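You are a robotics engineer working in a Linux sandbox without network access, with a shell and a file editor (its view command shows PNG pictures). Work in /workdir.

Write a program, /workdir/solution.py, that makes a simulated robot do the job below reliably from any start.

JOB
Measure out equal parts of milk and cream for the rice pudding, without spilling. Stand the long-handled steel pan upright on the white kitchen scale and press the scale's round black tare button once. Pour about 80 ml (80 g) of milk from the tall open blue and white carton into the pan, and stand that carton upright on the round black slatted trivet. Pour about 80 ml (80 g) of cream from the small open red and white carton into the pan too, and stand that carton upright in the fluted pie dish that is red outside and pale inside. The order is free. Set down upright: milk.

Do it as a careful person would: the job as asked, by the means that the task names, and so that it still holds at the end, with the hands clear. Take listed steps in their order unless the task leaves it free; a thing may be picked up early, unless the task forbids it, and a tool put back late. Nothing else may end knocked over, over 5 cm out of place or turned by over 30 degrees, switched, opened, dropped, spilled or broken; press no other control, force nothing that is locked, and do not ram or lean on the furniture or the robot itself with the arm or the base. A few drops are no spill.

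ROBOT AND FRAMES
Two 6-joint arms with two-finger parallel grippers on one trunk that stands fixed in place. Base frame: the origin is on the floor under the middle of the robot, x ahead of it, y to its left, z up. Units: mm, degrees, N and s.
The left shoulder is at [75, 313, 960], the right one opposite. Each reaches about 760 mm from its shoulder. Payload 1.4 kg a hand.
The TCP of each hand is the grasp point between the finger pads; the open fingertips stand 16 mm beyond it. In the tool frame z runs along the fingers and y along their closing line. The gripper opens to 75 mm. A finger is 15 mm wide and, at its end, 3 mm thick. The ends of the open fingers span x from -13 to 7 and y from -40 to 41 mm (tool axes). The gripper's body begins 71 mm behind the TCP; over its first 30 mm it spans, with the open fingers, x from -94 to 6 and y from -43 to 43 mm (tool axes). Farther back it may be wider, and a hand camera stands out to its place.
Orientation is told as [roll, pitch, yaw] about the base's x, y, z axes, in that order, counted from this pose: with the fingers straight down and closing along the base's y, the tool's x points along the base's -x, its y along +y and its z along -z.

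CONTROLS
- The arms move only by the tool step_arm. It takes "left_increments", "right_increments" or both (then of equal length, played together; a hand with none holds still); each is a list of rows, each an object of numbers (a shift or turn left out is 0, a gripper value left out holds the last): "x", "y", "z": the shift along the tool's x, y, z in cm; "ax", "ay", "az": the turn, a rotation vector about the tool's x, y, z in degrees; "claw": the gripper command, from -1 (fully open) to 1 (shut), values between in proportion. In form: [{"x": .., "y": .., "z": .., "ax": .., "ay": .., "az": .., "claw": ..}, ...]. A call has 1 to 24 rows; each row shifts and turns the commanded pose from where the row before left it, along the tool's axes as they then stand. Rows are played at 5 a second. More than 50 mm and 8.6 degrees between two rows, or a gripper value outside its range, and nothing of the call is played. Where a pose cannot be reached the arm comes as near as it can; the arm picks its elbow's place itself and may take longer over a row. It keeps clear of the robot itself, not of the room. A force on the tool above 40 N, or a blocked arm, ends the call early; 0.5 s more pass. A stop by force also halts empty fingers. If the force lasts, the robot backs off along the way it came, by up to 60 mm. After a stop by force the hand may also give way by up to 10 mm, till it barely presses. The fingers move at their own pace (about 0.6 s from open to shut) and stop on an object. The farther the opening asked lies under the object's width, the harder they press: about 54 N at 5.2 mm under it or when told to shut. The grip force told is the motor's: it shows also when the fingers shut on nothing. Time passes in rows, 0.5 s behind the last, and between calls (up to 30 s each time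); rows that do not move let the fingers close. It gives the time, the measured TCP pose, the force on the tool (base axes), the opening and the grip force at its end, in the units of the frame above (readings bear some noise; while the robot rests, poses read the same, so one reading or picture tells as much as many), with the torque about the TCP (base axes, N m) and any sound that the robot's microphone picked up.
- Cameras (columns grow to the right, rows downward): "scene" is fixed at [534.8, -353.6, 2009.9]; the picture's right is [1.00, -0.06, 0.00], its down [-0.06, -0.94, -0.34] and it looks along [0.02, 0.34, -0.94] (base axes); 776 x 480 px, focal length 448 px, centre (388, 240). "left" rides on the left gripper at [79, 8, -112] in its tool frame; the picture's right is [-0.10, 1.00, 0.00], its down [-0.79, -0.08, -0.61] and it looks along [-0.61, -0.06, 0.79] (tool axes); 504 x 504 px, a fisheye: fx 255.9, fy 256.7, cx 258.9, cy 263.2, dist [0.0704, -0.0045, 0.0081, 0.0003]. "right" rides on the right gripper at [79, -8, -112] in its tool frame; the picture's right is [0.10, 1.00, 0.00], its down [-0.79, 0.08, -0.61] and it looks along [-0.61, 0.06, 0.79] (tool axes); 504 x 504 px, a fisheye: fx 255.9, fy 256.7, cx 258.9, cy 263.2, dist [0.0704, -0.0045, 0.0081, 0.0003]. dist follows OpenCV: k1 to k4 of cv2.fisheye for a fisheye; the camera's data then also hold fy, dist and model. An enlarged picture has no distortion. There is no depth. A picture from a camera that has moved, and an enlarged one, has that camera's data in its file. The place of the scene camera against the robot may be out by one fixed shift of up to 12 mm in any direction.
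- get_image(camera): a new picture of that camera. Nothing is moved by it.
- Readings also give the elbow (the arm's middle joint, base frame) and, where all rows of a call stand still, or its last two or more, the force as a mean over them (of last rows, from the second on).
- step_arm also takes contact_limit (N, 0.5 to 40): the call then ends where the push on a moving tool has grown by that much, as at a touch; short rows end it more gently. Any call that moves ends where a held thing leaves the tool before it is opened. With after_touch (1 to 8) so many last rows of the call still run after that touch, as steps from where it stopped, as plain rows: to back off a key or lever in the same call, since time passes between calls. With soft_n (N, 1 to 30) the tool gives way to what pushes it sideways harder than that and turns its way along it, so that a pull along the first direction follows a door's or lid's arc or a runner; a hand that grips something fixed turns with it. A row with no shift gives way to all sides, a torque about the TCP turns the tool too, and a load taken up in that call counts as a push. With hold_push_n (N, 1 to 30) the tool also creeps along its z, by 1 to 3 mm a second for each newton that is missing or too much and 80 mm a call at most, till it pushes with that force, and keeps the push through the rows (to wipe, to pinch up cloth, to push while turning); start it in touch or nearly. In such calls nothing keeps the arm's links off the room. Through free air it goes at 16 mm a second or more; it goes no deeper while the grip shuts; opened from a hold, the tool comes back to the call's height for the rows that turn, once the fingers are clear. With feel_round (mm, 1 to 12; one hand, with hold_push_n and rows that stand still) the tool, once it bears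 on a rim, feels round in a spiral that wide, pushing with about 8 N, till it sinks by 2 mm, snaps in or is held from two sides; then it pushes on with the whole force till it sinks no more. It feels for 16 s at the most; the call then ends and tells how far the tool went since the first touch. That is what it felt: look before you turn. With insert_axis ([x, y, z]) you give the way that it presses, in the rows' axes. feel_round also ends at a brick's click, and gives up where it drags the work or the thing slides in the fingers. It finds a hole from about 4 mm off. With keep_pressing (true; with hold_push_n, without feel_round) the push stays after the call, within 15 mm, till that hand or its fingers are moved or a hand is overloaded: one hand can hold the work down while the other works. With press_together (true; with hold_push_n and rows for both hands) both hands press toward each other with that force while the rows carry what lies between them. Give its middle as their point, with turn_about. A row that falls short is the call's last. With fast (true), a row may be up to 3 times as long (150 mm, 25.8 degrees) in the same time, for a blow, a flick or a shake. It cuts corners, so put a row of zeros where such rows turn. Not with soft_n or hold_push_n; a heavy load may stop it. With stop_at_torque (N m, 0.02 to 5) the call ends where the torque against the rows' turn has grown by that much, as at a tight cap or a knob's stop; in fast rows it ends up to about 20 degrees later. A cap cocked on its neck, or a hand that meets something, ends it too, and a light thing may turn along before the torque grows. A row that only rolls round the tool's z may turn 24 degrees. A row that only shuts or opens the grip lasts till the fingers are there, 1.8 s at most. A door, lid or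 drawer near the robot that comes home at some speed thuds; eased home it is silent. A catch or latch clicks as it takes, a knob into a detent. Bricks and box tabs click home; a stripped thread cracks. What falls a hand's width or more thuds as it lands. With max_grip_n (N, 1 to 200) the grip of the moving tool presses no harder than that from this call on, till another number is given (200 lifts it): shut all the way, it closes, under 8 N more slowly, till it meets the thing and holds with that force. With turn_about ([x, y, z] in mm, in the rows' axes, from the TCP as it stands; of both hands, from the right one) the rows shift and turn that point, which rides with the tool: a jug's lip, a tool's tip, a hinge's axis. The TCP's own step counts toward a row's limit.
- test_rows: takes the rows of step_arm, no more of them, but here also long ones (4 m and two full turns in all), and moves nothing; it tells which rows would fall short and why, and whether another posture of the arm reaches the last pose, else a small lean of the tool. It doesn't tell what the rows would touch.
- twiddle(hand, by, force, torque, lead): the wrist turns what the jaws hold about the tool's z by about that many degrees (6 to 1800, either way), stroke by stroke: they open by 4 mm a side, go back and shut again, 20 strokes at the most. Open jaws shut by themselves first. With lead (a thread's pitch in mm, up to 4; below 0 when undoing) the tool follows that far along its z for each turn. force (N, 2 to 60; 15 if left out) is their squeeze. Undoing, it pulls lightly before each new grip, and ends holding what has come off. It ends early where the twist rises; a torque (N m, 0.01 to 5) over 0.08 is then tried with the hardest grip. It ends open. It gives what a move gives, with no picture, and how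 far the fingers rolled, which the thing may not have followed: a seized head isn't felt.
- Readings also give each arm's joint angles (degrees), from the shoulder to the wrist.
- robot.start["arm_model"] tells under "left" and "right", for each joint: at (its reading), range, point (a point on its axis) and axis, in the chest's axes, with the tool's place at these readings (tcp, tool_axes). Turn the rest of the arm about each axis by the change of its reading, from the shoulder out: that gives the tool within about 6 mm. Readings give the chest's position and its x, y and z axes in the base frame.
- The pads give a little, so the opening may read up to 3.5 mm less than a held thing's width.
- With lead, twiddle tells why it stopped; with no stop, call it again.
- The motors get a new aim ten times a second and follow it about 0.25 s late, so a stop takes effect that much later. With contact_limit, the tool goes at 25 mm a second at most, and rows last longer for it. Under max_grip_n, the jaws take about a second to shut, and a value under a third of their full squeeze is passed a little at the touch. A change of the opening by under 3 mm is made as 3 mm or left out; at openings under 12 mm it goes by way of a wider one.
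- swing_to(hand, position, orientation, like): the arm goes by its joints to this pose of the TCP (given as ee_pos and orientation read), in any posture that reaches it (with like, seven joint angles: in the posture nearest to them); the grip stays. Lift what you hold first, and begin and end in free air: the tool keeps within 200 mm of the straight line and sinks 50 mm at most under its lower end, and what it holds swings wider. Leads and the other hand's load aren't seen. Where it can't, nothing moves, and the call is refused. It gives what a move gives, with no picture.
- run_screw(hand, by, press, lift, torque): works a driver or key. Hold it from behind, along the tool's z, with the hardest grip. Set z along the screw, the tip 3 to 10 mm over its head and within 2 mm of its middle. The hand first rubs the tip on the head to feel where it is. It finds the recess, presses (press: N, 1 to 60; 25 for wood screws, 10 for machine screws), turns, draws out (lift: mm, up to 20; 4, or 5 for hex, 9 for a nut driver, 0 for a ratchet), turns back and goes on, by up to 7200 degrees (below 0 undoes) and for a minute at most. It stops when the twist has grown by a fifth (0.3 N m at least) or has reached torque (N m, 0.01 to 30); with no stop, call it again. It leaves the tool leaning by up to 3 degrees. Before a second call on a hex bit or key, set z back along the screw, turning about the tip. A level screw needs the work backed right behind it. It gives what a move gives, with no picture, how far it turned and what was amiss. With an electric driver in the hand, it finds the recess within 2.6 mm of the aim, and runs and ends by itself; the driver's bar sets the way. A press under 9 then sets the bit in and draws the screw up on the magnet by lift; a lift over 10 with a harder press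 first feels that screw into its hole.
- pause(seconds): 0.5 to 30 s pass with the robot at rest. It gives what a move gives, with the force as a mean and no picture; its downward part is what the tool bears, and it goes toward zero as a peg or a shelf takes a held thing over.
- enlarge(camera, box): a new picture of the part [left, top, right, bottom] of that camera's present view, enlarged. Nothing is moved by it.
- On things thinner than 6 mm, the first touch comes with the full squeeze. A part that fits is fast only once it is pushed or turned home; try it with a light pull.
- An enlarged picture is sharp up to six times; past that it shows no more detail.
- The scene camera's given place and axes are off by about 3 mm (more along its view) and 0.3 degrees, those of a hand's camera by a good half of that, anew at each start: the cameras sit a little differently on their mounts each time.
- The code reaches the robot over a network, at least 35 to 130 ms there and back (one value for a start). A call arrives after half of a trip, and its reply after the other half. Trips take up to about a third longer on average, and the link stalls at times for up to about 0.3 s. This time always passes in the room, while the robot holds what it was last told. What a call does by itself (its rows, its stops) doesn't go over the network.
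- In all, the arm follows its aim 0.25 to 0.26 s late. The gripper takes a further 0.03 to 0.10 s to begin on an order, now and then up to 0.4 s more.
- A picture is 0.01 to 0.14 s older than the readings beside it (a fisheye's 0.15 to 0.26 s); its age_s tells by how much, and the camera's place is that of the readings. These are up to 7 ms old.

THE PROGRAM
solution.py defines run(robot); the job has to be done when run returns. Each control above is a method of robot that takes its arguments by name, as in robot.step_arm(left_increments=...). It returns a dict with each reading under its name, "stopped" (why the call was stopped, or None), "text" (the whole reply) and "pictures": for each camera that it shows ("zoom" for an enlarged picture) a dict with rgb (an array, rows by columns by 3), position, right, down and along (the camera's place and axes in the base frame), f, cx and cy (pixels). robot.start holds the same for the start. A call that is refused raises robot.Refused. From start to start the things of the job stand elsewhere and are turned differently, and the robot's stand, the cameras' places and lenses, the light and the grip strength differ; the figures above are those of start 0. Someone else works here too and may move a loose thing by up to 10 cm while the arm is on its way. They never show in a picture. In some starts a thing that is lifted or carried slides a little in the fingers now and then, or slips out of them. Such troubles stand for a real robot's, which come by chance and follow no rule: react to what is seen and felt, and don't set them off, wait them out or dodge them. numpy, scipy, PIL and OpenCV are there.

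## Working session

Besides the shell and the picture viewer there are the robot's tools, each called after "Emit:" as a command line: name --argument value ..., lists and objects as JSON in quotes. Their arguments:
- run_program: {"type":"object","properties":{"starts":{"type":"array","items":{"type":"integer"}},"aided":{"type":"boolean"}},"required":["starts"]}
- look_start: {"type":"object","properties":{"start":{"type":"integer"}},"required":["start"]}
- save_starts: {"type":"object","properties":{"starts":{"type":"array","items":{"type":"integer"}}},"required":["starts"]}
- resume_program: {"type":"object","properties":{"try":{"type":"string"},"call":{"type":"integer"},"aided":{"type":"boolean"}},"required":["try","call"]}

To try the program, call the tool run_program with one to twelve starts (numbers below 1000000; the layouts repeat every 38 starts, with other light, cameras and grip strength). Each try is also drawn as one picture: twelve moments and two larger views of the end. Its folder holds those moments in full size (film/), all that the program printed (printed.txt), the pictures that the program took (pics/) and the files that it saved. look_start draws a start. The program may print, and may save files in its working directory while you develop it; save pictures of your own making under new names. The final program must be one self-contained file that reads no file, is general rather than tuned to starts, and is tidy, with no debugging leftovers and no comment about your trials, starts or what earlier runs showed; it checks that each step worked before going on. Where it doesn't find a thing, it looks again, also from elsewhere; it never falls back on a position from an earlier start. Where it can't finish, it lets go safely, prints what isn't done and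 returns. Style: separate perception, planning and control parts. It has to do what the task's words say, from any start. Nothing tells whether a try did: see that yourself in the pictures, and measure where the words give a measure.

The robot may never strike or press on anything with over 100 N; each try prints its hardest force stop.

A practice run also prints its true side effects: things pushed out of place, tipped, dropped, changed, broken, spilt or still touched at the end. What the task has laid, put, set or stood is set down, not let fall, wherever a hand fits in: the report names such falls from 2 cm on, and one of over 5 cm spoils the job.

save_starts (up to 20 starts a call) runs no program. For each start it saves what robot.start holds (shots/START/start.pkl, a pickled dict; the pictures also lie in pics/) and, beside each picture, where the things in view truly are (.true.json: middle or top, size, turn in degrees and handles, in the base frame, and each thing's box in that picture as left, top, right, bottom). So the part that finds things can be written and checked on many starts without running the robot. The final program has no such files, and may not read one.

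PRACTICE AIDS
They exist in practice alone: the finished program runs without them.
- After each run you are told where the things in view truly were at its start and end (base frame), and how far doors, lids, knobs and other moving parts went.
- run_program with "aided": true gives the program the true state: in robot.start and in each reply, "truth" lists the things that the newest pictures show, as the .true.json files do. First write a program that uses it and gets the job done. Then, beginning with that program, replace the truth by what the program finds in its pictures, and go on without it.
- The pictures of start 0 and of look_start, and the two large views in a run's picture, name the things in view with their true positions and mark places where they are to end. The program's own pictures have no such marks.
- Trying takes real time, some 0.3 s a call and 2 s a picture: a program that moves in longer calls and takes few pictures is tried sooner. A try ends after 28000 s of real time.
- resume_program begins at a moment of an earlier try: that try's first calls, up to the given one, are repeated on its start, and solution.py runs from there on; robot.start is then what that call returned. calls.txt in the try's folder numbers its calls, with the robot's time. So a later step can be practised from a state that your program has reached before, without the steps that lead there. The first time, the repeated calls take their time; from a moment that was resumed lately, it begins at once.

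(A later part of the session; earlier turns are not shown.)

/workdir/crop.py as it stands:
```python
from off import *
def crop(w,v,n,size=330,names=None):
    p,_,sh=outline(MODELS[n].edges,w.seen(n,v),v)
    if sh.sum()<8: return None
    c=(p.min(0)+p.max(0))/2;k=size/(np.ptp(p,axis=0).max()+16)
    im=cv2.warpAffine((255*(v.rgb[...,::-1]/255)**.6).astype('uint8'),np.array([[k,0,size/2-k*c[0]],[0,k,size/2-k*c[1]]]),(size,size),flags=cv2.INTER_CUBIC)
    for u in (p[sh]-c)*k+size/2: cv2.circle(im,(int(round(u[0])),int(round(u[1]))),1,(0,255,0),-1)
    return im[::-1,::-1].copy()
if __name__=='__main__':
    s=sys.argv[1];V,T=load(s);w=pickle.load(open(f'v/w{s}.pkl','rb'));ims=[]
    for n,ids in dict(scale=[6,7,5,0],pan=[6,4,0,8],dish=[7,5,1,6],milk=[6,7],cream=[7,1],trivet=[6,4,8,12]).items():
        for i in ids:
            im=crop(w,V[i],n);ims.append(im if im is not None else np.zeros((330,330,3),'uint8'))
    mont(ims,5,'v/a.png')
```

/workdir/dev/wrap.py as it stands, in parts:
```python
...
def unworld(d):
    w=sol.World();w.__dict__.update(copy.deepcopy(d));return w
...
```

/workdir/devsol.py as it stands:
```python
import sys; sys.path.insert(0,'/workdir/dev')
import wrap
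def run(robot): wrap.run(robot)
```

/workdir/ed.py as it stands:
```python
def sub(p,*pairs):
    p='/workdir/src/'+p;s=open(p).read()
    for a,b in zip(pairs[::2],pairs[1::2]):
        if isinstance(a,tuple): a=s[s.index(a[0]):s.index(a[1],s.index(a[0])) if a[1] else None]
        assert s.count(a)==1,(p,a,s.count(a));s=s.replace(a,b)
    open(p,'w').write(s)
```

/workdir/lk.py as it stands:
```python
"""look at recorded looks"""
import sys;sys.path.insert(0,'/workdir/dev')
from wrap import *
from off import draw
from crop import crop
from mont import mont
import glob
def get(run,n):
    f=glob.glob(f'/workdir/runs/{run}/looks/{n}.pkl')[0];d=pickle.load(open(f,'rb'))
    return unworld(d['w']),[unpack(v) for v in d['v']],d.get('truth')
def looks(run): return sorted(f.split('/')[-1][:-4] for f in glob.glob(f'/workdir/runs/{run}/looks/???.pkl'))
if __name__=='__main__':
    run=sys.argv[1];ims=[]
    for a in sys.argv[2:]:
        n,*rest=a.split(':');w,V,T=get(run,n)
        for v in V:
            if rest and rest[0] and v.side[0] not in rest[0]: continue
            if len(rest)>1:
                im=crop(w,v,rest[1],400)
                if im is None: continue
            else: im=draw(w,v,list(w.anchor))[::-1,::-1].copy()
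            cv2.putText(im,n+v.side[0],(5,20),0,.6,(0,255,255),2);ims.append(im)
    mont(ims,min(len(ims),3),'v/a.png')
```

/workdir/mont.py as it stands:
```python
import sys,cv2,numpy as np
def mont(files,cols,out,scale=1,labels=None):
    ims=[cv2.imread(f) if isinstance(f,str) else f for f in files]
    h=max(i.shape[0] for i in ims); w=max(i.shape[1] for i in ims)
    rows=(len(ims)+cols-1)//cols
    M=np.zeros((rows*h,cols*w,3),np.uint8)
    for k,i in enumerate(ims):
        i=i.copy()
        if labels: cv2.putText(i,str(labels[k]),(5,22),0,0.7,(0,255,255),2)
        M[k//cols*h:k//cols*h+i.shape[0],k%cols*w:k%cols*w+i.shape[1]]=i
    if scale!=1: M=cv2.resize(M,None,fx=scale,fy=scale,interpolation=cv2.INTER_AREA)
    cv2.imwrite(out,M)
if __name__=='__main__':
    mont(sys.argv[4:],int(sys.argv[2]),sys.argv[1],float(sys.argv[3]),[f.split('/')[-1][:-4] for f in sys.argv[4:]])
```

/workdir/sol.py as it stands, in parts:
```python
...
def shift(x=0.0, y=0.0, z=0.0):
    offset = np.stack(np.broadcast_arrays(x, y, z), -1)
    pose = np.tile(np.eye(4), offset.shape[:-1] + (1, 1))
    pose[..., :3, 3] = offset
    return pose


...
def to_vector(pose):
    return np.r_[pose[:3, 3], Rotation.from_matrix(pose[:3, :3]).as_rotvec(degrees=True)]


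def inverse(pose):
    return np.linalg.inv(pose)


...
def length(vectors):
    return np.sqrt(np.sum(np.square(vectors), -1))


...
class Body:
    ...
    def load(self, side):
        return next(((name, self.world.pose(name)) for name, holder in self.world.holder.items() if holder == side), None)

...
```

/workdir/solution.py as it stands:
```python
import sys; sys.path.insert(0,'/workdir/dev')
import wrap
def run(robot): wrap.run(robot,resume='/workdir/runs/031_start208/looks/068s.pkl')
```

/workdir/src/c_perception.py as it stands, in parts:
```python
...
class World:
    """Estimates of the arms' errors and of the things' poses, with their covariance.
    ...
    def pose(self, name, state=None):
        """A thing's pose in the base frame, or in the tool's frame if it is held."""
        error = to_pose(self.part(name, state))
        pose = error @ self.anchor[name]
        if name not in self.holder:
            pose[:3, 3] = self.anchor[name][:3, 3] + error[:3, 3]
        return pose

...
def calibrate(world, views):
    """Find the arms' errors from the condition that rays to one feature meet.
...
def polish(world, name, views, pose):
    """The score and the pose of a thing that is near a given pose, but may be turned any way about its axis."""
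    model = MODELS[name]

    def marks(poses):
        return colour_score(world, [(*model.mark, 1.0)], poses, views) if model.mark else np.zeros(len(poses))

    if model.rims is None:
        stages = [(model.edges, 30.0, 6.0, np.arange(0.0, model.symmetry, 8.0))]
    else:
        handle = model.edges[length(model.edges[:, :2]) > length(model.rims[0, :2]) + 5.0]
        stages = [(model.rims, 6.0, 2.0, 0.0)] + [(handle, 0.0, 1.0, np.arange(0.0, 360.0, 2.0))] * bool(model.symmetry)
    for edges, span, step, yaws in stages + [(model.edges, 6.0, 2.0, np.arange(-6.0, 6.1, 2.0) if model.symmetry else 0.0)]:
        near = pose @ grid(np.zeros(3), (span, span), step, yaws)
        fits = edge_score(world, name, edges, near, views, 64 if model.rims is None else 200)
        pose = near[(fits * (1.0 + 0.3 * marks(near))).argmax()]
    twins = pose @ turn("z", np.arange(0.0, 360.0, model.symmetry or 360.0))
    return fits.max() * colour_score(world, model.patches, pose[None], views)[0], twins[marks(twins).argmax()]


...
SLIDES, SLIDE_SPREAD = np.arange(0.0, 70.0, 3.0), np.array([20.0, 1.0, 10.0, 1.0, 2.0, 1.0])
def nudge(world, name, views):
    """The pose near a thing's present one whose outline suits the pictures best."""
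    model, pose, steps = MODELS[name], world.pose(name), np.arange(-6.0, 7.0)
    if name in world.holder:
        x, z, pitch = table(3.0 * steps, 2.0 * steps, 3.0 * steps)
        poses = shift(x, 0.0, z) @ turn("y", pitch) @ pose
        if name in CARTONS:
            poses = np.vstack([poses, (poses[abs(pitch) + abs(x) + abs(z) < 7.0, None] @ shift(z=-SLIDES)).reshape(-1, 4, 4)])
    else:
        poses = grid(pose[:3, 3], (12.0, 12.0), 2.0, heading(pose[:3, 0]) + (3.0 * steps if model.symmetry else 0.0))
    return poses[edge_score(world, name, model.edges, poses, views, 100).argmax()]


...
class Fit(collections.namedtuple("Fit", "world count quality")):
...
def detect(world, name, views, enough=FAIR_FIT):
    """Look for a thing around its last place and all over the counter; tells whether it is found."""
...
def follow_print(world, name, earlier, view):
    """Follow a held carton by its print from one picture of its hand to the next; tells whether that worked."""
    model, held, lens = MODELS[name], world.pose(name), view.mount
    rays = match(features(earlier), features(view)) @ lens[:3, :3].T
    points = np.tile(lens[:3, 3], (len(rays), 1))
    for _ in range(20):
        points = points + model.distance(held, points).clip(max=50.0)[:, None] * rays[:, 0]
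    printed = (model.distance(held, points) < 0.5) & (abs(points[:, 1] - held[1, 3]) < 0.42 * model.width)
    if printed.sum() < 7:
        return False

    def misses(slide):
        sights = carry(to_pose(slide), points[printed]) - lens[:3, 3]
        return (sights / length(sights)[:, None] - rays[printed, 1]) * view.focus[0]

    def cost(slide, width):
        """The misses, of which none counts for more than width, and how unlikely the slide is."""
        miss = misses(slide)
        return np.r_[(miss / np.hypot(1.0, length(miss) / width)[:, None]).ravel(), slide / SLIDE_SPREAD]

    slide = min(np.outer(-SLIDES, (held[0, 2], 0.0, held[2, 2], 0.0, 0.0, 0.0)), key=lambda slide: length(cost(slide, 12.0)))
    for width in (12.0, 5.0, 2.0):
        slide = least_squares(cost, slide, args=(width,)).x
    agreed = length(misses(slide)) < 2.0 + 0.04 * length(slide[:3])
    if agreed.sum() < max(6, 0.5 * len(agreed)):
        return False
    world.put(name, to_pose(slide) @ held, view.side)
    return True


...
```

View /workdir/runs/032_start208/film.png

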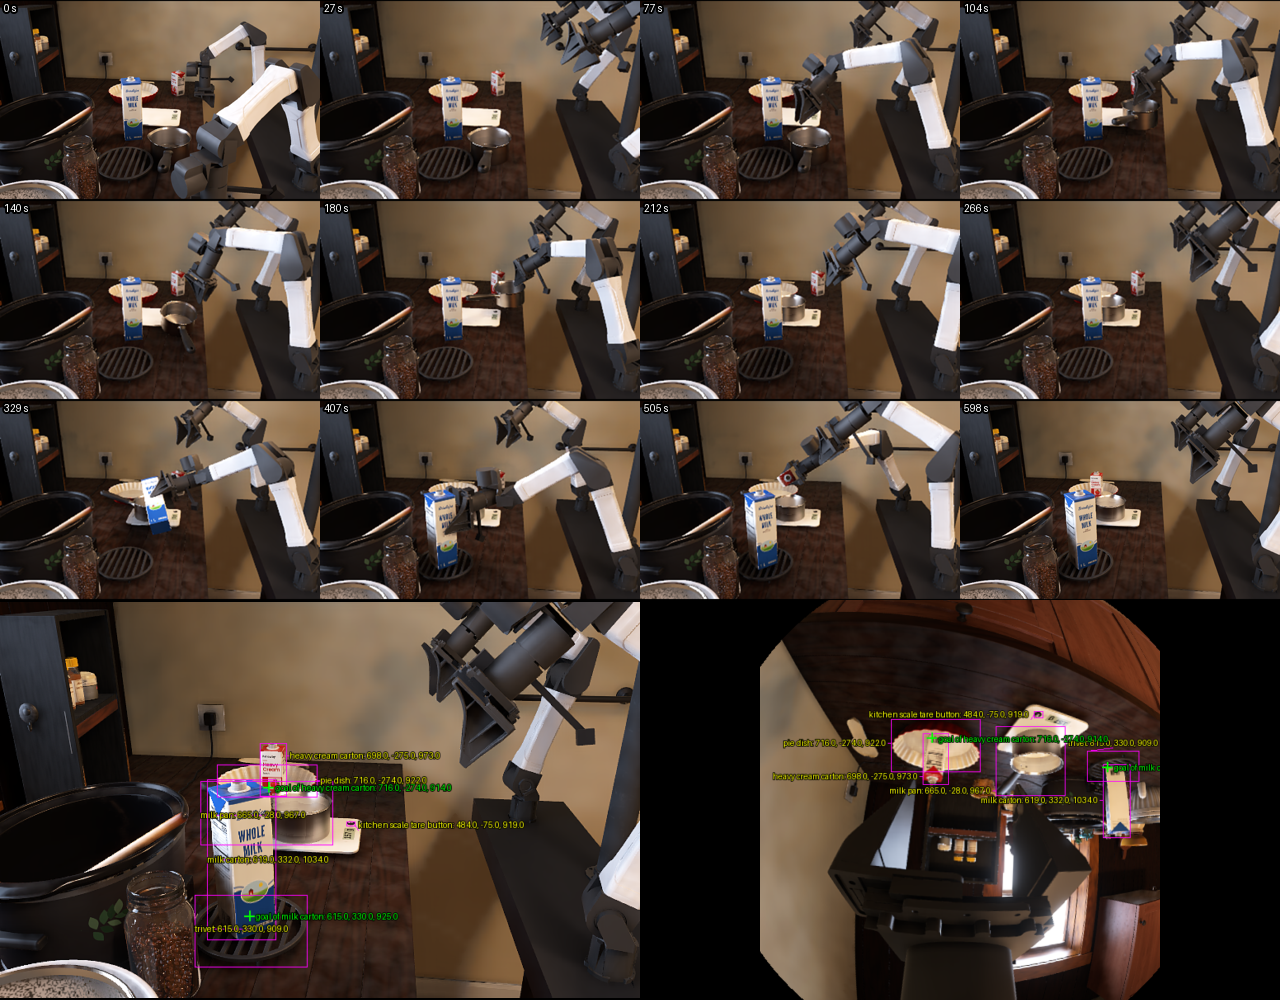

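```bash
cd /workdir; awk 'length>124{print FILENAME": "FNR": "length}' src/*.py; python3 -m pyflakes sol.py 2>&1 | head; timeout 500 python3 sim.py 1 3 7 2>&1 | tail -5
```

```text
src/c_perception.py: 405: 126
src/c_perception.py: 556: 125
python3.13: No module named pyflakes
3 1 Done: 77 g of milk and 79 g of cream are in the pan.
    t359 calls 175 pics 212 cpu 16 g156 ['l:pan', 'l:milk', 'r:cream']
7 1 Done: 76 g of milk and 81 g of cream are in the pan.
    t367 calls 175 pics 221 cpu 12 g157 ['l:pan', 'l:milk', 'MOVE trivet', '!trivet', 'r:cream']
```

```bash
cd /workdir; cat > q4.py <<'E'
# replay surveys with the present code and compare with the logged result
from lk import *
import time,re
for R in sys.argv[1:]:
    ns=[n for n in looks(R)][:7];VV=[]
    for n in ns: VV+=get(R,n)[1]
    w=World();t=time.time();calibrate(w,VV)
    ok=[n for n in MODELS if detect(w,n,VV,POOR_FIT)]
    s=pickle.load(open(glob.glob(f'runs/{R}/looks/{ns[-1]}s.pkl')[0],'rb'));w0=unworld(s['w'])
    o=''
    for n in MODELS:
        if n not in ok: o+=' %s MISSING'%n;continue
        d=to_vector(inverse(w0.pose(n))@w.pose(n));sy=MODELS[n].symmetry
        a=0 if not sy else ((d[5]+45)%90-45 if sy==90 else d[5])
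        o+=' %s %.1f/%.1f'%(n,length(d[:3]),a)
    print(R,o,'%.0fs'%(time.time()-t),flush=True)
E
(python3 q4.py $(ls runs | grep ^031_) > o0.txt 2>&1 &); python3 q4.py $(ls runs | grep ^028_) > o1.txt 2>&1; sleep 20; cat o0.txt o1.txt
```

```text
031_start201  dish 0.9/0.0 milk 1.1/-0.0 cream 1.0/-0.1 scale 1.0/-0.0 pan 1.1/-0.6 trivet 1.0/0.0 25s
031_start204  dish 0.1/0.0 milk 0.2/-0.0 cream 0.2/0.0 scale 0.2/0.0 pan 0.2/-0.0 trivet 0.2/0.0 27s
031_start206  dish 0.1/0.0 milk 0.1/0.0 cream 0.1/0.0 scale 0.1/0.0 pan 0.1/0.0 trivet 0.1/0.0 27s
031_start207  dish 0.4/0.0 milk 0.3/0.0 cream 0.4/-0.0 scale 0.3/0.0 pan 0.3/0.1 trivet 0.3/0.0 25s
031_start208  dish 0.6/0.0 milk 0.7/-0.1 cream 0.4/-0.0 scale 0.6/-0.0 pan 0.7/-0.1 trivet 0.8/0.0 26s
031_start213  dish 2.3/0.0 milk 2.2/-0.0 cream 2.4/-0.2 scale 2.2/-0.0 pan 2.1/0.3 trivet 2.1/0.0 28s
031_start215  dish 1.2/0.0 milk 1.0/1.7 cream 1.2/-0.1 scale 1.2/-0.0 pan 1.1/-0.0 trivet 1.1/0.0 24s
031_start220  dish 0.3/0.0 milk 0.2/-0.0 cream 0.3/0.0 scale 0.2/0.0 pan 0.2/0.0 trivet 0.2/0.0 28s
031_start222  dish 1.0/0.0 milk 0.9/-0.0 cream 0.9/-0.0 scale 0.9/-0.0 pan 0.8/-0.3 trivet 0.9/0.0 25s
031_start230  dish 1.1/0.0 milk 1.2/-0.0 cream 1.0/-0.2 scale 1.2/-0.0 pan 1.2/0.0 trivet 1.1/0.0 22s
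031_start232  dish 0.2/0.0 milk 0.3/-0.0 cream 0.3/-0.0 scale 0.3/0.0 pan 0.3/-0.0 trivet 0.3/0.0 23s
031_start235  dish 1.1/0.0 milk 1.1/-0.0 cream 1.1/0.0 scale 1.1/0.0 pan 1.1/0.1 trivet 0.8/0.0 23s
028_start102  dish 2.4/0.0 milk 3.1/0.1 cream 2.3/0.2 scale 2.8/0.1 pan 3.1/1.4 trivet 3.6/0.0 27s
028_start108  dish 0.4/0.0 milk 0.2/-0.1 cream 0.3/0.0 scale 0.2/-0.0 pan 0.4/0.0 trivet 0.1/0.0 27s
028_start114  dish 2.9/0.0 milk 2.7/-0.2 cream 3.7/1.7 scale 2.9/0.0 pan 2.8/0.2 trivet 2.7/0.0 26s
028_start115  dish 2.0/0.0 milk 2.3/-0.1 cream 2.2/-0.0 scale 2.2/-0.0 pan 2.3/0.3 trivet 2.1/0.0 26s
028_start117  dish 0.6/0.0 milk 0.6/0.1 cream 0.3/0.6 scale 0.5/0.0 pan 0.7/-0.0 trivet 0.9/0.0 31s
028_start123  dish 0.5/0.0 milk 0.4/-0.1 cream 0.4/-0.0 scale 0.4/-0.0 pan 0.3/-0.4 trivet 0.5/0.0 25s
028_start125  dish 0.9/0.0 milk 1.2/-0.1 cream 0.9/-0.0 scale 1.0/-0.0 pan 1.3/-0.5 trivet 1.8/0.0 25s
028_start127  dish 1.6/0.0 milk 1.0/0.0 cream 1.3/0.0 scale 1.1/-0.1 pan 0.8/0.2 trivet 0.7/0.0 28s
028_start131  dish 0.9/0.0 milk 0.7/-0.0 cream 0.8/0.0 scale 0.8/-0.0 pan 0.7/-0.2 trivet 1.1/0.0 25s
028_start141  dish 0.5/0.0 milk 0.4/0.1 cream 0.5/-0.1 scale 0.5/-0.0 pan 0.5/0.1 trivet 0.4/0.0 28s
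028_start150  dish 0.7/0.0 milk 1.0/-0.1 cream 0.9/-0.2 scale 0.9/-0.1 pan 1.1/-0.1 trivet 1.2/0.0 24s
028_start152  dish 0.7/0.0 milk 0.4/-0.0 cream 0.6/0.1 scale 0.4/-0.0 pan 0.4/-0.0 trivet 1.1/0.0 23s
```

```bash
cd /workdir; sed -n '405p;556p' src/c_perception.py; python3 - <<'E'
from ed import sub
sub('c_perception.py',
'''    for edges, span, step, yaws in stages + [(model.edges, 6.0, 2.0, np.arange(-6.0, 6.1, 2.0) if model.symmetry else 0.0)]:
''','''    stages.append((model.edges, 6.0, 2.0, np.arange(-6.0, 6.1, 2.0) if model.symmetry else 0.0))
    for edges, span, step, yaws in stages:
''',
'''            poses = np.vstack([poses, (poses[abs(pitch) + abs(x) + abs(z) < 7.0, None] @ shift(z=-SLIDES)).reshape(-1, 4, 4)])
''','''            slid = poses[abs(pitch) + abs(x) + abs(z) < 7.0, None] @ shift(z=-SLIDES)
            poses = np.vstack([poses, *slid])
''',
'''    slide = min(np.outer(-SLIDES, (held[0, 2], 0.0, held[2, 2], 0.0, 0.0, 0.0)), key=lambda slide: length(cost(slide, 12.0)))
''','''    slides = np.outer(-SLIDES, (held[0, 2], 0.0, held[2, 2], 0.0, 0.0, 0.0))
    slide = min(slides, key=lambda slide: length(cost(slide, 12.0)))
''')
E
./build.sh; awk 'length>124{print FILENAME": "FNR": "length}' src/*.py; timeout 300 python3 sim.py 2 12 2>&1 | tail -2; cp sol.py solution.py; cp -r src src_033
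```

```text
            poses = np.vstack([poses, (poses[abs(pitch) + abs(x) + abs(z) < 7.0, None] @ shift(z=-SLIDES)).reshape(-1, 4, 4)])
    slide = min(np.outer(-SLIDES, (held[0, 2], 0.0, held[2, 2], 0.0, 0.0, 0.0)), key=lambda slide: length(cost(slide, 12.0)))
12 2 Done: 78 g of milk and 79 g of cream are in the pan.
    t385 calls 185 pics 233 cpu 12 g157 ['l:pan', 'MOVE trivet', '!trivet', 'l:milk', 'r:cream']
```

Emit:
run_program --starts '[241,246,253,258,262,268]'

```text
start 241: the program ran to its end; ended at 492 s after 492 calls; force stops 0; side effects: none; picture: runs/033_start241/film.png
truly, at the start (base frame, mm): milk pan middle [483.0, 325.0, 949.0], turned 90.0 degrees; kitchen scale pan top [588.0, -20.0, 918.0], turned -90.0 degrees; kitchen scale tare button middle [484.0, -75.0, 919.0], slid to -0.0 (shut 0.0, open 2.0); milk carton middle [625.0, 137.0, 1016.0], turned -66.0 degrees; trivet middle [615.0, 330.0, 909.0], turned -90.0 degrees; heavy cream carton middle [526.0, -268.0, 966.0], turned -119.0 degrees; pie dish middle [735.0, -296.0, 922.0], turned -95.0 degrees; lid middle [450.0, 750.0, 905.0], turned -90.0 degrees; dish cupboard drawer middle [596.0, -276.0, 779.0], slid to -0.0 (shut 0.0, open 465.0); salt shaker middle [666.0, 606.0, 935.0], turned -90.0 degrees; kitchen scale middle [570.0, -20.0, 909.0], turned -90.0 degrees; cinnamon sugar jar middle [694.0, 470.0, 981.0], turned -90.0 degrees; left pantry cupboard door middle [401.0, 648.0, 510.0], turned to 0.0 degrees (shut 0.0, open 108.0); slow cooker dial middle [703.0, 350.0, 943.0], turned to 0.0 degrees (shut 0.0, open 180.0); mixing bowl middle [711.0, 726.0, 974.0], turned -90.0 degrees; mesh strainer middle [670.0, 759.0, 1018.0], turned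 -38.0 degrees
truly, at the end (base frame, mm): milk pan middle [665.0, -28.0, 967.0], turned -3.0 degrees; kitchen scale tare button middle [484.0, -75.0, 919.0], slid to -0.0 (shut 0.0, open 2.0); milk carton middle [615.0, 356.0, 1034.0], turned -104.0 degrees; trivet middle [616.0, 331.0, 909.0], turned -90.0 degrees; heavy cream carton middle [705.0, -296.0, 973.0], turned -179.0 degrees; pie dish middle [735.0, -296.0, 922.0], turned -95.0 degrees; kitchen scale middle [570.0, -20.0, 909.0], turned -90.0 degrees
truly, parts that move: kitchen scale tare button slides from 0 (shut) to 2 (open) mm: -0 at the start, -0 to 2 on the way, -0 at the end; dish cupboard drawer slides from 0 (shut) to 465 (open) mm: -0 at the start, -0 to -0 on the way, -0 at the end; left pantry cupboard door turns from 0 (shut) to 108 (open) degrees: 0 at the start, 0 to 0 on the way, 0 at the end; slow cooker dial turns from 0 (shut) to 180 (open) degrees: 0 at the start, 0 to 0 on the way, 0 at the end
Done: 80 g of milk and 80 g of cream are in the pan.

start 246: the program ran to its end; ended at 497 s after 491 calls; force stops 0; side effects: none; picture: runs/033_start246/film.png
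truly, at the start (base frame, mm): milk pan middle [483.0, 325.0, 949.0], turned 90.0 degrees; kitchen scale pan top [588.0, -20.0, 918.0], turned -90.0 degrees; kitchen scale tare button middle [484.0, -75.0, 919.0], slid to -0.0 (shut 0.0, open 2.0); milk carton middle [631.0, 135.0, 1016.0], turned 17.0 degrees; trivet middle [615.0, 330.0, 909.0], turned -90.0 degrees; heavy cream carton middle [491.0, -357.0, 966.0], turned 129.0 degrees; pie dish middle [716.0, -274.0, 922.0], turned -169.0 degrees; lid middle [450.0, 650.0, 905.0], turned -90.0 degrees; lid middle [450.0, 750.0, 905.0], turned -90.0 degrees; dish cupboard drawer middle [596.0, -276.0, 779.0], slid to -0.0 (shut 0.0, open 465.0); kitchen scale middle [570.0, -20.0, 909.0], turned -90.0 degrees; cinnamon sugar jar middle [694.0, 470.0, 981.0], turned -90.0 degrees; left pantry cupboard door middle [401.0, 648.0, 510.0], turned to 0.0 degrees (shut 0.0, open 108.0); slow cooker dial middle [703.0, 350.0, 943.0], turned to 0.0 degrees (shut 0.0, open 180.0); mixing bowl middle [711.0, 726.0, 974.0], turned -90.0 degrees; mesh strainer middle [670.0, 759.0, 1018.0], turned -38.0 degrees
truly, at the end (base frame, mm): milk pan middle [666.0, -28.0, 967.0], turned -3.0 degrees; kitchen scale tare button middle [484.0, -75.0, 919.0], slid to -0.0 (shut 0.0, open 2.0); milk carton middle [620.0, 344.0, 1034.0], turned -32.0 degrees; trivet middle [616.0, 330.0, 909.0], turned -90.0 degrees; heavy cream carton middle [686.0, -269.0, 973.0], turned 171.0 degrees; pie dish middle [716.0, -274.0, 922.0], turned -169.0 degrees; kitchen scale middle [570.0, -20.0, 909.0], turned -90.0 degrees
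truly, parts that move: kitchen scale tare button slides from 0 (shut) to 2 (open) mm: -0 at the start, -0 to 2 on the way, -0 at the end; dish cupboard drawer slides from 0 (shut) to 465 (open) mm: -0 at the start, -0 to -0 on the way, -0 at the end; left pantry cupboard door turns from 0 (shut) to 108 (open) degrees: 0 at the start, 0 to 0 on the way, 0 at the end; slow cooker dial turns from 0 (shut) to 180 (open) degrees: 0 at the start, 0 to 0 on the way, 0 at the end
Done: 77 g of milk and 80 g of cream are in the pan.

start 253: the program ran to its end; ended at 501 s after 498 calls; force stops 0; side effects: none; picture: runs/033_start253/film.png
truly, at the start (base frame, mm): milk pan middle [583.0, 325.0, 949.0], turned 90.0 degrees; kitchen scale pan top [688.0, -20.0, 918.0], turned -90.0 degrees; kitchen scale tare button middle [584.0, -75.0, 919.0], slid to -0.0 (shut 0.0, open 2.0); milk carton middle [738.0, 153.0, 1016.0], turned -102.0 degrees; trivet middle [715.0, 330.0, 909.0], turned -90.0 degrees; heavy cream carton middle [574.0, -173.0, 966.0], turned -107.0 degrees; pie dish middle [833.0, -305.0, 922.0], turned 78.0 degrees; lid middle [550.0, 650.0, 905.0], turned -90.0 degrees; lid middle [550.0, 750.0, 905.0], turned -90.0 degrees; dish cupboard drawer middle [696.0, -276.0, 779.0], slid to -0.0 (shut 0.0, open 465.0); kitchen scale middle [670.0, -20.0, 909.0], turned -90.0 degrees; left pantry cupboard door middle [501.0, 648.0, 510.0], turned to 0.0 degrees (shut 0.0, open 108.0)
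truly, at the end (base frame, mm): milk pan middle [740.0, -10.0, 967.0], turned 0.0 degrees; kitchen scale tare button middle [584.0, -75.0, 919.0], slid to -0.0 (shut 0.0, open 2.0); milk carton middle [722.0, 338.0, 1034.0], turned -123.0 degrees; trivet middle [715.0, 330.0, 909.0], turned -90.0 degrees; heavy cream carton middle [787.0, -317.0, 973.0], turned -78.0 degrees; pie dish middle [833.0, -305.0, 922.0], turned 78.0 degrees
truly, parts that move: kitchen scale tare button slides from 0 (shut) to 2 (open) mm: -0 at the start, -0 to 2 on the way, -0 at the end; dish cupboard drawer slides from 0 (shut) to 465 (open) mm: -0 at the start, -0 to -0 on the way, -0 at the end; left pantry cupboard door turns from 0 (shut) to 108 (open) degrees: 0 at the start, 0 to 0 on the way, 0 at the end; slow cooker dial turns from 0 (shut) to 180 (open) degrees: 0 at the start, 0 to 0 on the way, 0 at the end
Done: 80 g of milk and 79 g of cream are in the pan.

start 258: the program ran to its end; ended at 675 s after 610 calls; force stops 0; side effects: none; picture: runs/033_start258/film.png
truly, at the start (base frame, mm): milk pan middle [583.0, 325.0, 949.0], turned 90.0 degrees; kitchen scale pan top [688.0, -20.0, 918.0], turned -90.0 degrees; kitchen scale tare button middle [584.0, -75.0, 919.0], slid to -0.0 (shut 0.0, open 2.0); milk carton middle [706.0, 186.0, 1016.0], turned 86.0 degrees; trivet middle [715.0, 330.0, 909.0], turned -90.0 degrees; heavy cream carton middle [519.0, -202.0, 966.0], turned 52.0 degrees; pie dish middle [792.0, -293.0, 922.0], turned 17.0 degrees; lid middle [550.0, 650.0, 905.0], turned -90.0 degrees; lid middle [550.0, 750.0, 905.0], turned -90.0 degrees; dish cupboard drawer middle [696.0, -276.0, 779.0], slid to -0.0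 (shut 0.0, open 465.0); kitchen scale middle [670.0, -20.0, 909.0], turned -90.0 degrees; left pantry cupboard door middle [501.0, 648.0, 510.0], turned to 0.0 degrees (shut 0.0, open 108.0)
truly, at the end (base frame, mm): milk pan middle [741.0, -6.0, 967.0], turned 4.0 degrees; kitchen scale tare button middle [584.0, -75.0, 919.0], slid to -0.0 (shut 0.0, open 2.0); milk carton middle [717.0, 327.0, 1034.0], turned 69.0 degrees; trivet middle [715.0, 330.0, 909.0], turned -90.0 degrees; heavy cream carton middle [752.0, -292.0, 973.0], turned 91.0 degrees; pie dish middle [792.0, -293.0, 922.0], turned 17.0 degrees
truly, parts that move: kitchen scale tare button slides from 0 (shut) to 2 (open) mm: -0 at the start, -0 to 2 on the way, -0 at the end; dish cupboard drawer slides from 0 (shut) to 465 (open) mm: -0 at the start, -0 to -0 on the way, -0 at the end; left pantry cupboard door turns from 0 (shut) to 108 (open) degrees: 0 at the start, 0 to 0 on the way, 0 at the end; slow cooker dial turns from 0 (shut) to 180 (open) degrees: 0 at the start, 0 to 0 on the way, 0 at the end
Done: 77 g of milk and 80 g of cream are in the pan.

start 262: the program ran to its end; ended at 535 s after 489 calls; force stops 0; side effects: none; picture: runs/033_start262/film.png
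truly, at the start (base frame, mm): milk pan middle [483.0, 325.0, 949.0], turned 90.0 degrees; kitchen scale pan top [588.0, -20.0, 918.0], turned -90.0 degrees; kitchen scale tare button middle [484.0, -75.0, 919.0], slid to -0.0 (shut 0.0, open 2.0); milk carton middle [626.0, 169.0, 1016.0], turned 168.0 degrees; trivet middle [615.0, 330.0, 909.0], turned -90.0 degrees; heavy cream carton middle [456.0, -228.0, 966.0], turned -44.0 degrees; pie dish middle [726.0, -255.0, 922.0], turned 93.0 degrees; lid middle [450.0, 650.0, 905.0], turned -90.0 degrees; lid middle [450.0, 750.0, 905.0], turned -90.0 degrees; dish cupboard drawer middle [596.0, -276.0, 779.0], slid to -0.0 (shut 0.0, open 465.0); salt shaker middle [666.0, 606.0, 935.0], turned -90.0 degrees; kitchen scale middle [570.0, -20.0, 909.0], turned -90.0 degrees; cinnamon sugar jar middle [694.0, 470.0, 981.0], turned -90.0 degrees; left pantry cupboard door middle [401.0, 648.0, 510.0], turned to 0.0 degrees (shut 0.0, open 108.0); slow cooker dial middle [703.0, 350.0, 943.0], turned to 0.0 degrees (shut 0.0, open 180.0); mixing bowl middle [711.0, 726.0, 974.0], turned -90.0 degrees
truly, at the end (base frame, mm): milk pan middle [667.0, -25.0, 967.0], turned -1.0 degrees; kitchen scale tare button middle [484.0, -75.0, 919.0], slid to -0.0 (shut 0.0, open 2.0); milk carton middle [617.0, 339.0, 1034.0], turned 169.0 degrees; trivet middle [617.0, 331.0, 909.0], turned -90.0 degrees; heavy cream carton middle [707.0, -252.0, 973.0], turned -9.0 degrees; pie dish middle [726.0, -255.0, 922.0], turned 93.0 degrees
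truly, parts that move: kitchen scale tare button slides from 0 (shut) to 2 (open) mm: -0 at the start, -0 to 2 on the way, -0 at the end; dish cupboard drawer slides from 0 (shut) to 465 (open) mm: -0 at the start, -0 to -0 on the way, -0 at the end; left pantry cupboard door turns from 0 (shut) to 108 (open) degrees: 0 at the start, 0 to 0 on the way, 0 at the end; slow cooker dial turns from 0 (shut) to 180 (open) degrees: 0 at the start, 0 to 0 on the way, 0 at the end
Done: 79 g of milk and 80 g of cream are in the pan.

start 268: the program ran to its end; ended at 514 s after 492 calls; force stops 0; side effects: none; picture: runs/033_start268/film.png
truly, at the start (base frame, mm): milk pan middle [483.0, 325.0, 949.0], turned 90.0 degrees; kitchen scale pan top [588.0, -20.0, 918.0], turned -90.0 degrees; kitchen scale tare button middle [484.0, -75.0, 919.0], slid to -0.0 (shut 0.0, open 2.0); milk carton middle [625.0, 149.0, 1016.0], turned 65.0 degrees; trivet middle [615.0, 330.0, 909.0], turned -90.0 degrees; heavy cream carton middle [487.0, -363.0, 966.0], turned -158.0 degrees; pie dish middle [717.0, -275.0, 922.0], turned 97.0 degrees; lid middle [450.0, 650.0, 905.0], turned -90.0 degrees; lid middle [450.0, 750.0, 905.0], turned -90.0 degrees; dish cupboard drawer middle [596.0, -276.0, 779.0], slid to -0.0 (shut 0.0, open 465.0); salt shaker middle [666.0, 606.0, 935.0], turned -90.0 degrees; kitchen scale middle [570.0, -20.0, 909.0], turned -90.0 degrees; cinnamon sugar jar middle [694.0, 470.0, 981.0], turned -90.0 degrees; left pantry cupboard door middle [401.0, 648.0, 510.0], turned to 0.0 degrees (shut 0.0, open 108.0); slow cooker dial middle [703.0, 350.0, 943.0], turned to 0.0 degrees (shut 0.0, open 180.0); mixing bowl middle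 [711.0, 726.0, 974.0], turned -90.0 degrees
truly, at the end (base frame, mm): milk pan middle [664.0, -20.0, 967.0], turned 2.0 degrees; kitchen scale tare button middle [484.0, -75.0, 919.0], slid to -0.0 (shut 0.0, open 2.0); milk carton middle [620.0, 339.0, 1034.0], turned 56.0 degrees; trivet middle [615.0, 330.0, 909.0], turned -90.0 degrees; heavy cream carton middle [689.0, -259.0, 973.0], turned 159.0 degrees; pie dish middle [717.0, -275.0, 922.0], turned 97.0 degrees
truly, parts that move: kitchen scale tare button slides from 0 (shut) to 2 (open) mm: -0 at the start, -0 to 2 on the way, -0 at the end; dish cupboard drawer slides from 0 (shut) to 465 (open) mm: -0 at the start, -0 to -0 on the way, -0 at the end; left pantry cupboard door turns from 0 (shut) to 108 (open) degrees: 0 at the start, 0 to 0 on the way, 0 at the end; slow cooker dial turns from 0 (shut) to 180 (open) degrees: 0 at the start, 0 to 0 on the way, 0 at the end
Done: 78 g of milk and 80 g of cream are in the pan.
```

```bash
cd /workdir; ls runs/033_start241/pics | tail -4; ls runs/033_start241/film | head -20; cat > fin.py <<'E'
"""montage per run: end view and display close-ups (after tare, after milk, last)"""
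import sys,glob,cv2,numpy as np,re
rows=[]
for r in sorted(glob.glob(f'runs/{sys.argv[1]}_start*')):
    f=cv2.imread(r+'/film.png');end=cv2.resize(f[620:1000,60:520],(290,240),interpolation=cv2.INTER_AREA)
    z=sorted(glob.glob(r+'/pics/*zoom*.png'));n=np.array([int(x.split('/')[-1].split('_')[0]) for x in z])
    last=[k for k in range(len(z)) if k==len(z)-1 or n[k+1]-n[k]>25]
    big=[k for k in last if k>=4 and n[k]-n[k-4]<25][-2:]
    ims=[cv2.resize(cv2.imread(z[k]),(120,120),interpolation=cv2.INTER_AREA)[::-1,::-1] for k in big]
    ims+=[np.zeros((120,120,3),np.uint8)]*(2-len(ims))
    im=np.hstack([end,np.vstack(ims)]);cv2.putText(im,r.split('start')[1],(5,20),0,.7,(0,255,255),2);rows.append(im)
while len(rows)%3: rows.append(rows[0]*0)
cv2.imwrite('v/a.png',np.vstack([np.hstack(rows[k:k+3]) for k in range(0,len(rows),3)]))
E
python3 fin.py 033
```

```text
529_left.json
529_left.png
530_right.json
530_right.png
00_0s.png
01_25s.png
02_69s.png
03_98s.png
04_117s.png
05_149s.png
06_175s.png
07_231s.png
08_271s.png
09_342s.png
10_403s.png
11_492s.png
```

View /workdir/v/a.png

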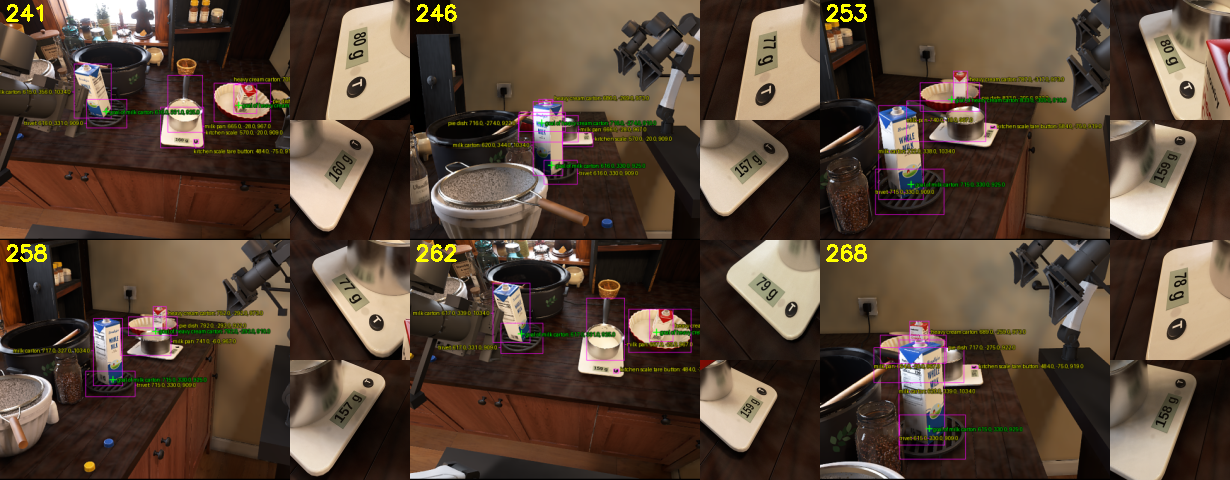

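```bash
cd /workdir; cp devsol.py solution.py; df -h /workdir | tail -1
```

```text
/dev/vda        252G   16G   66G  19% /
```

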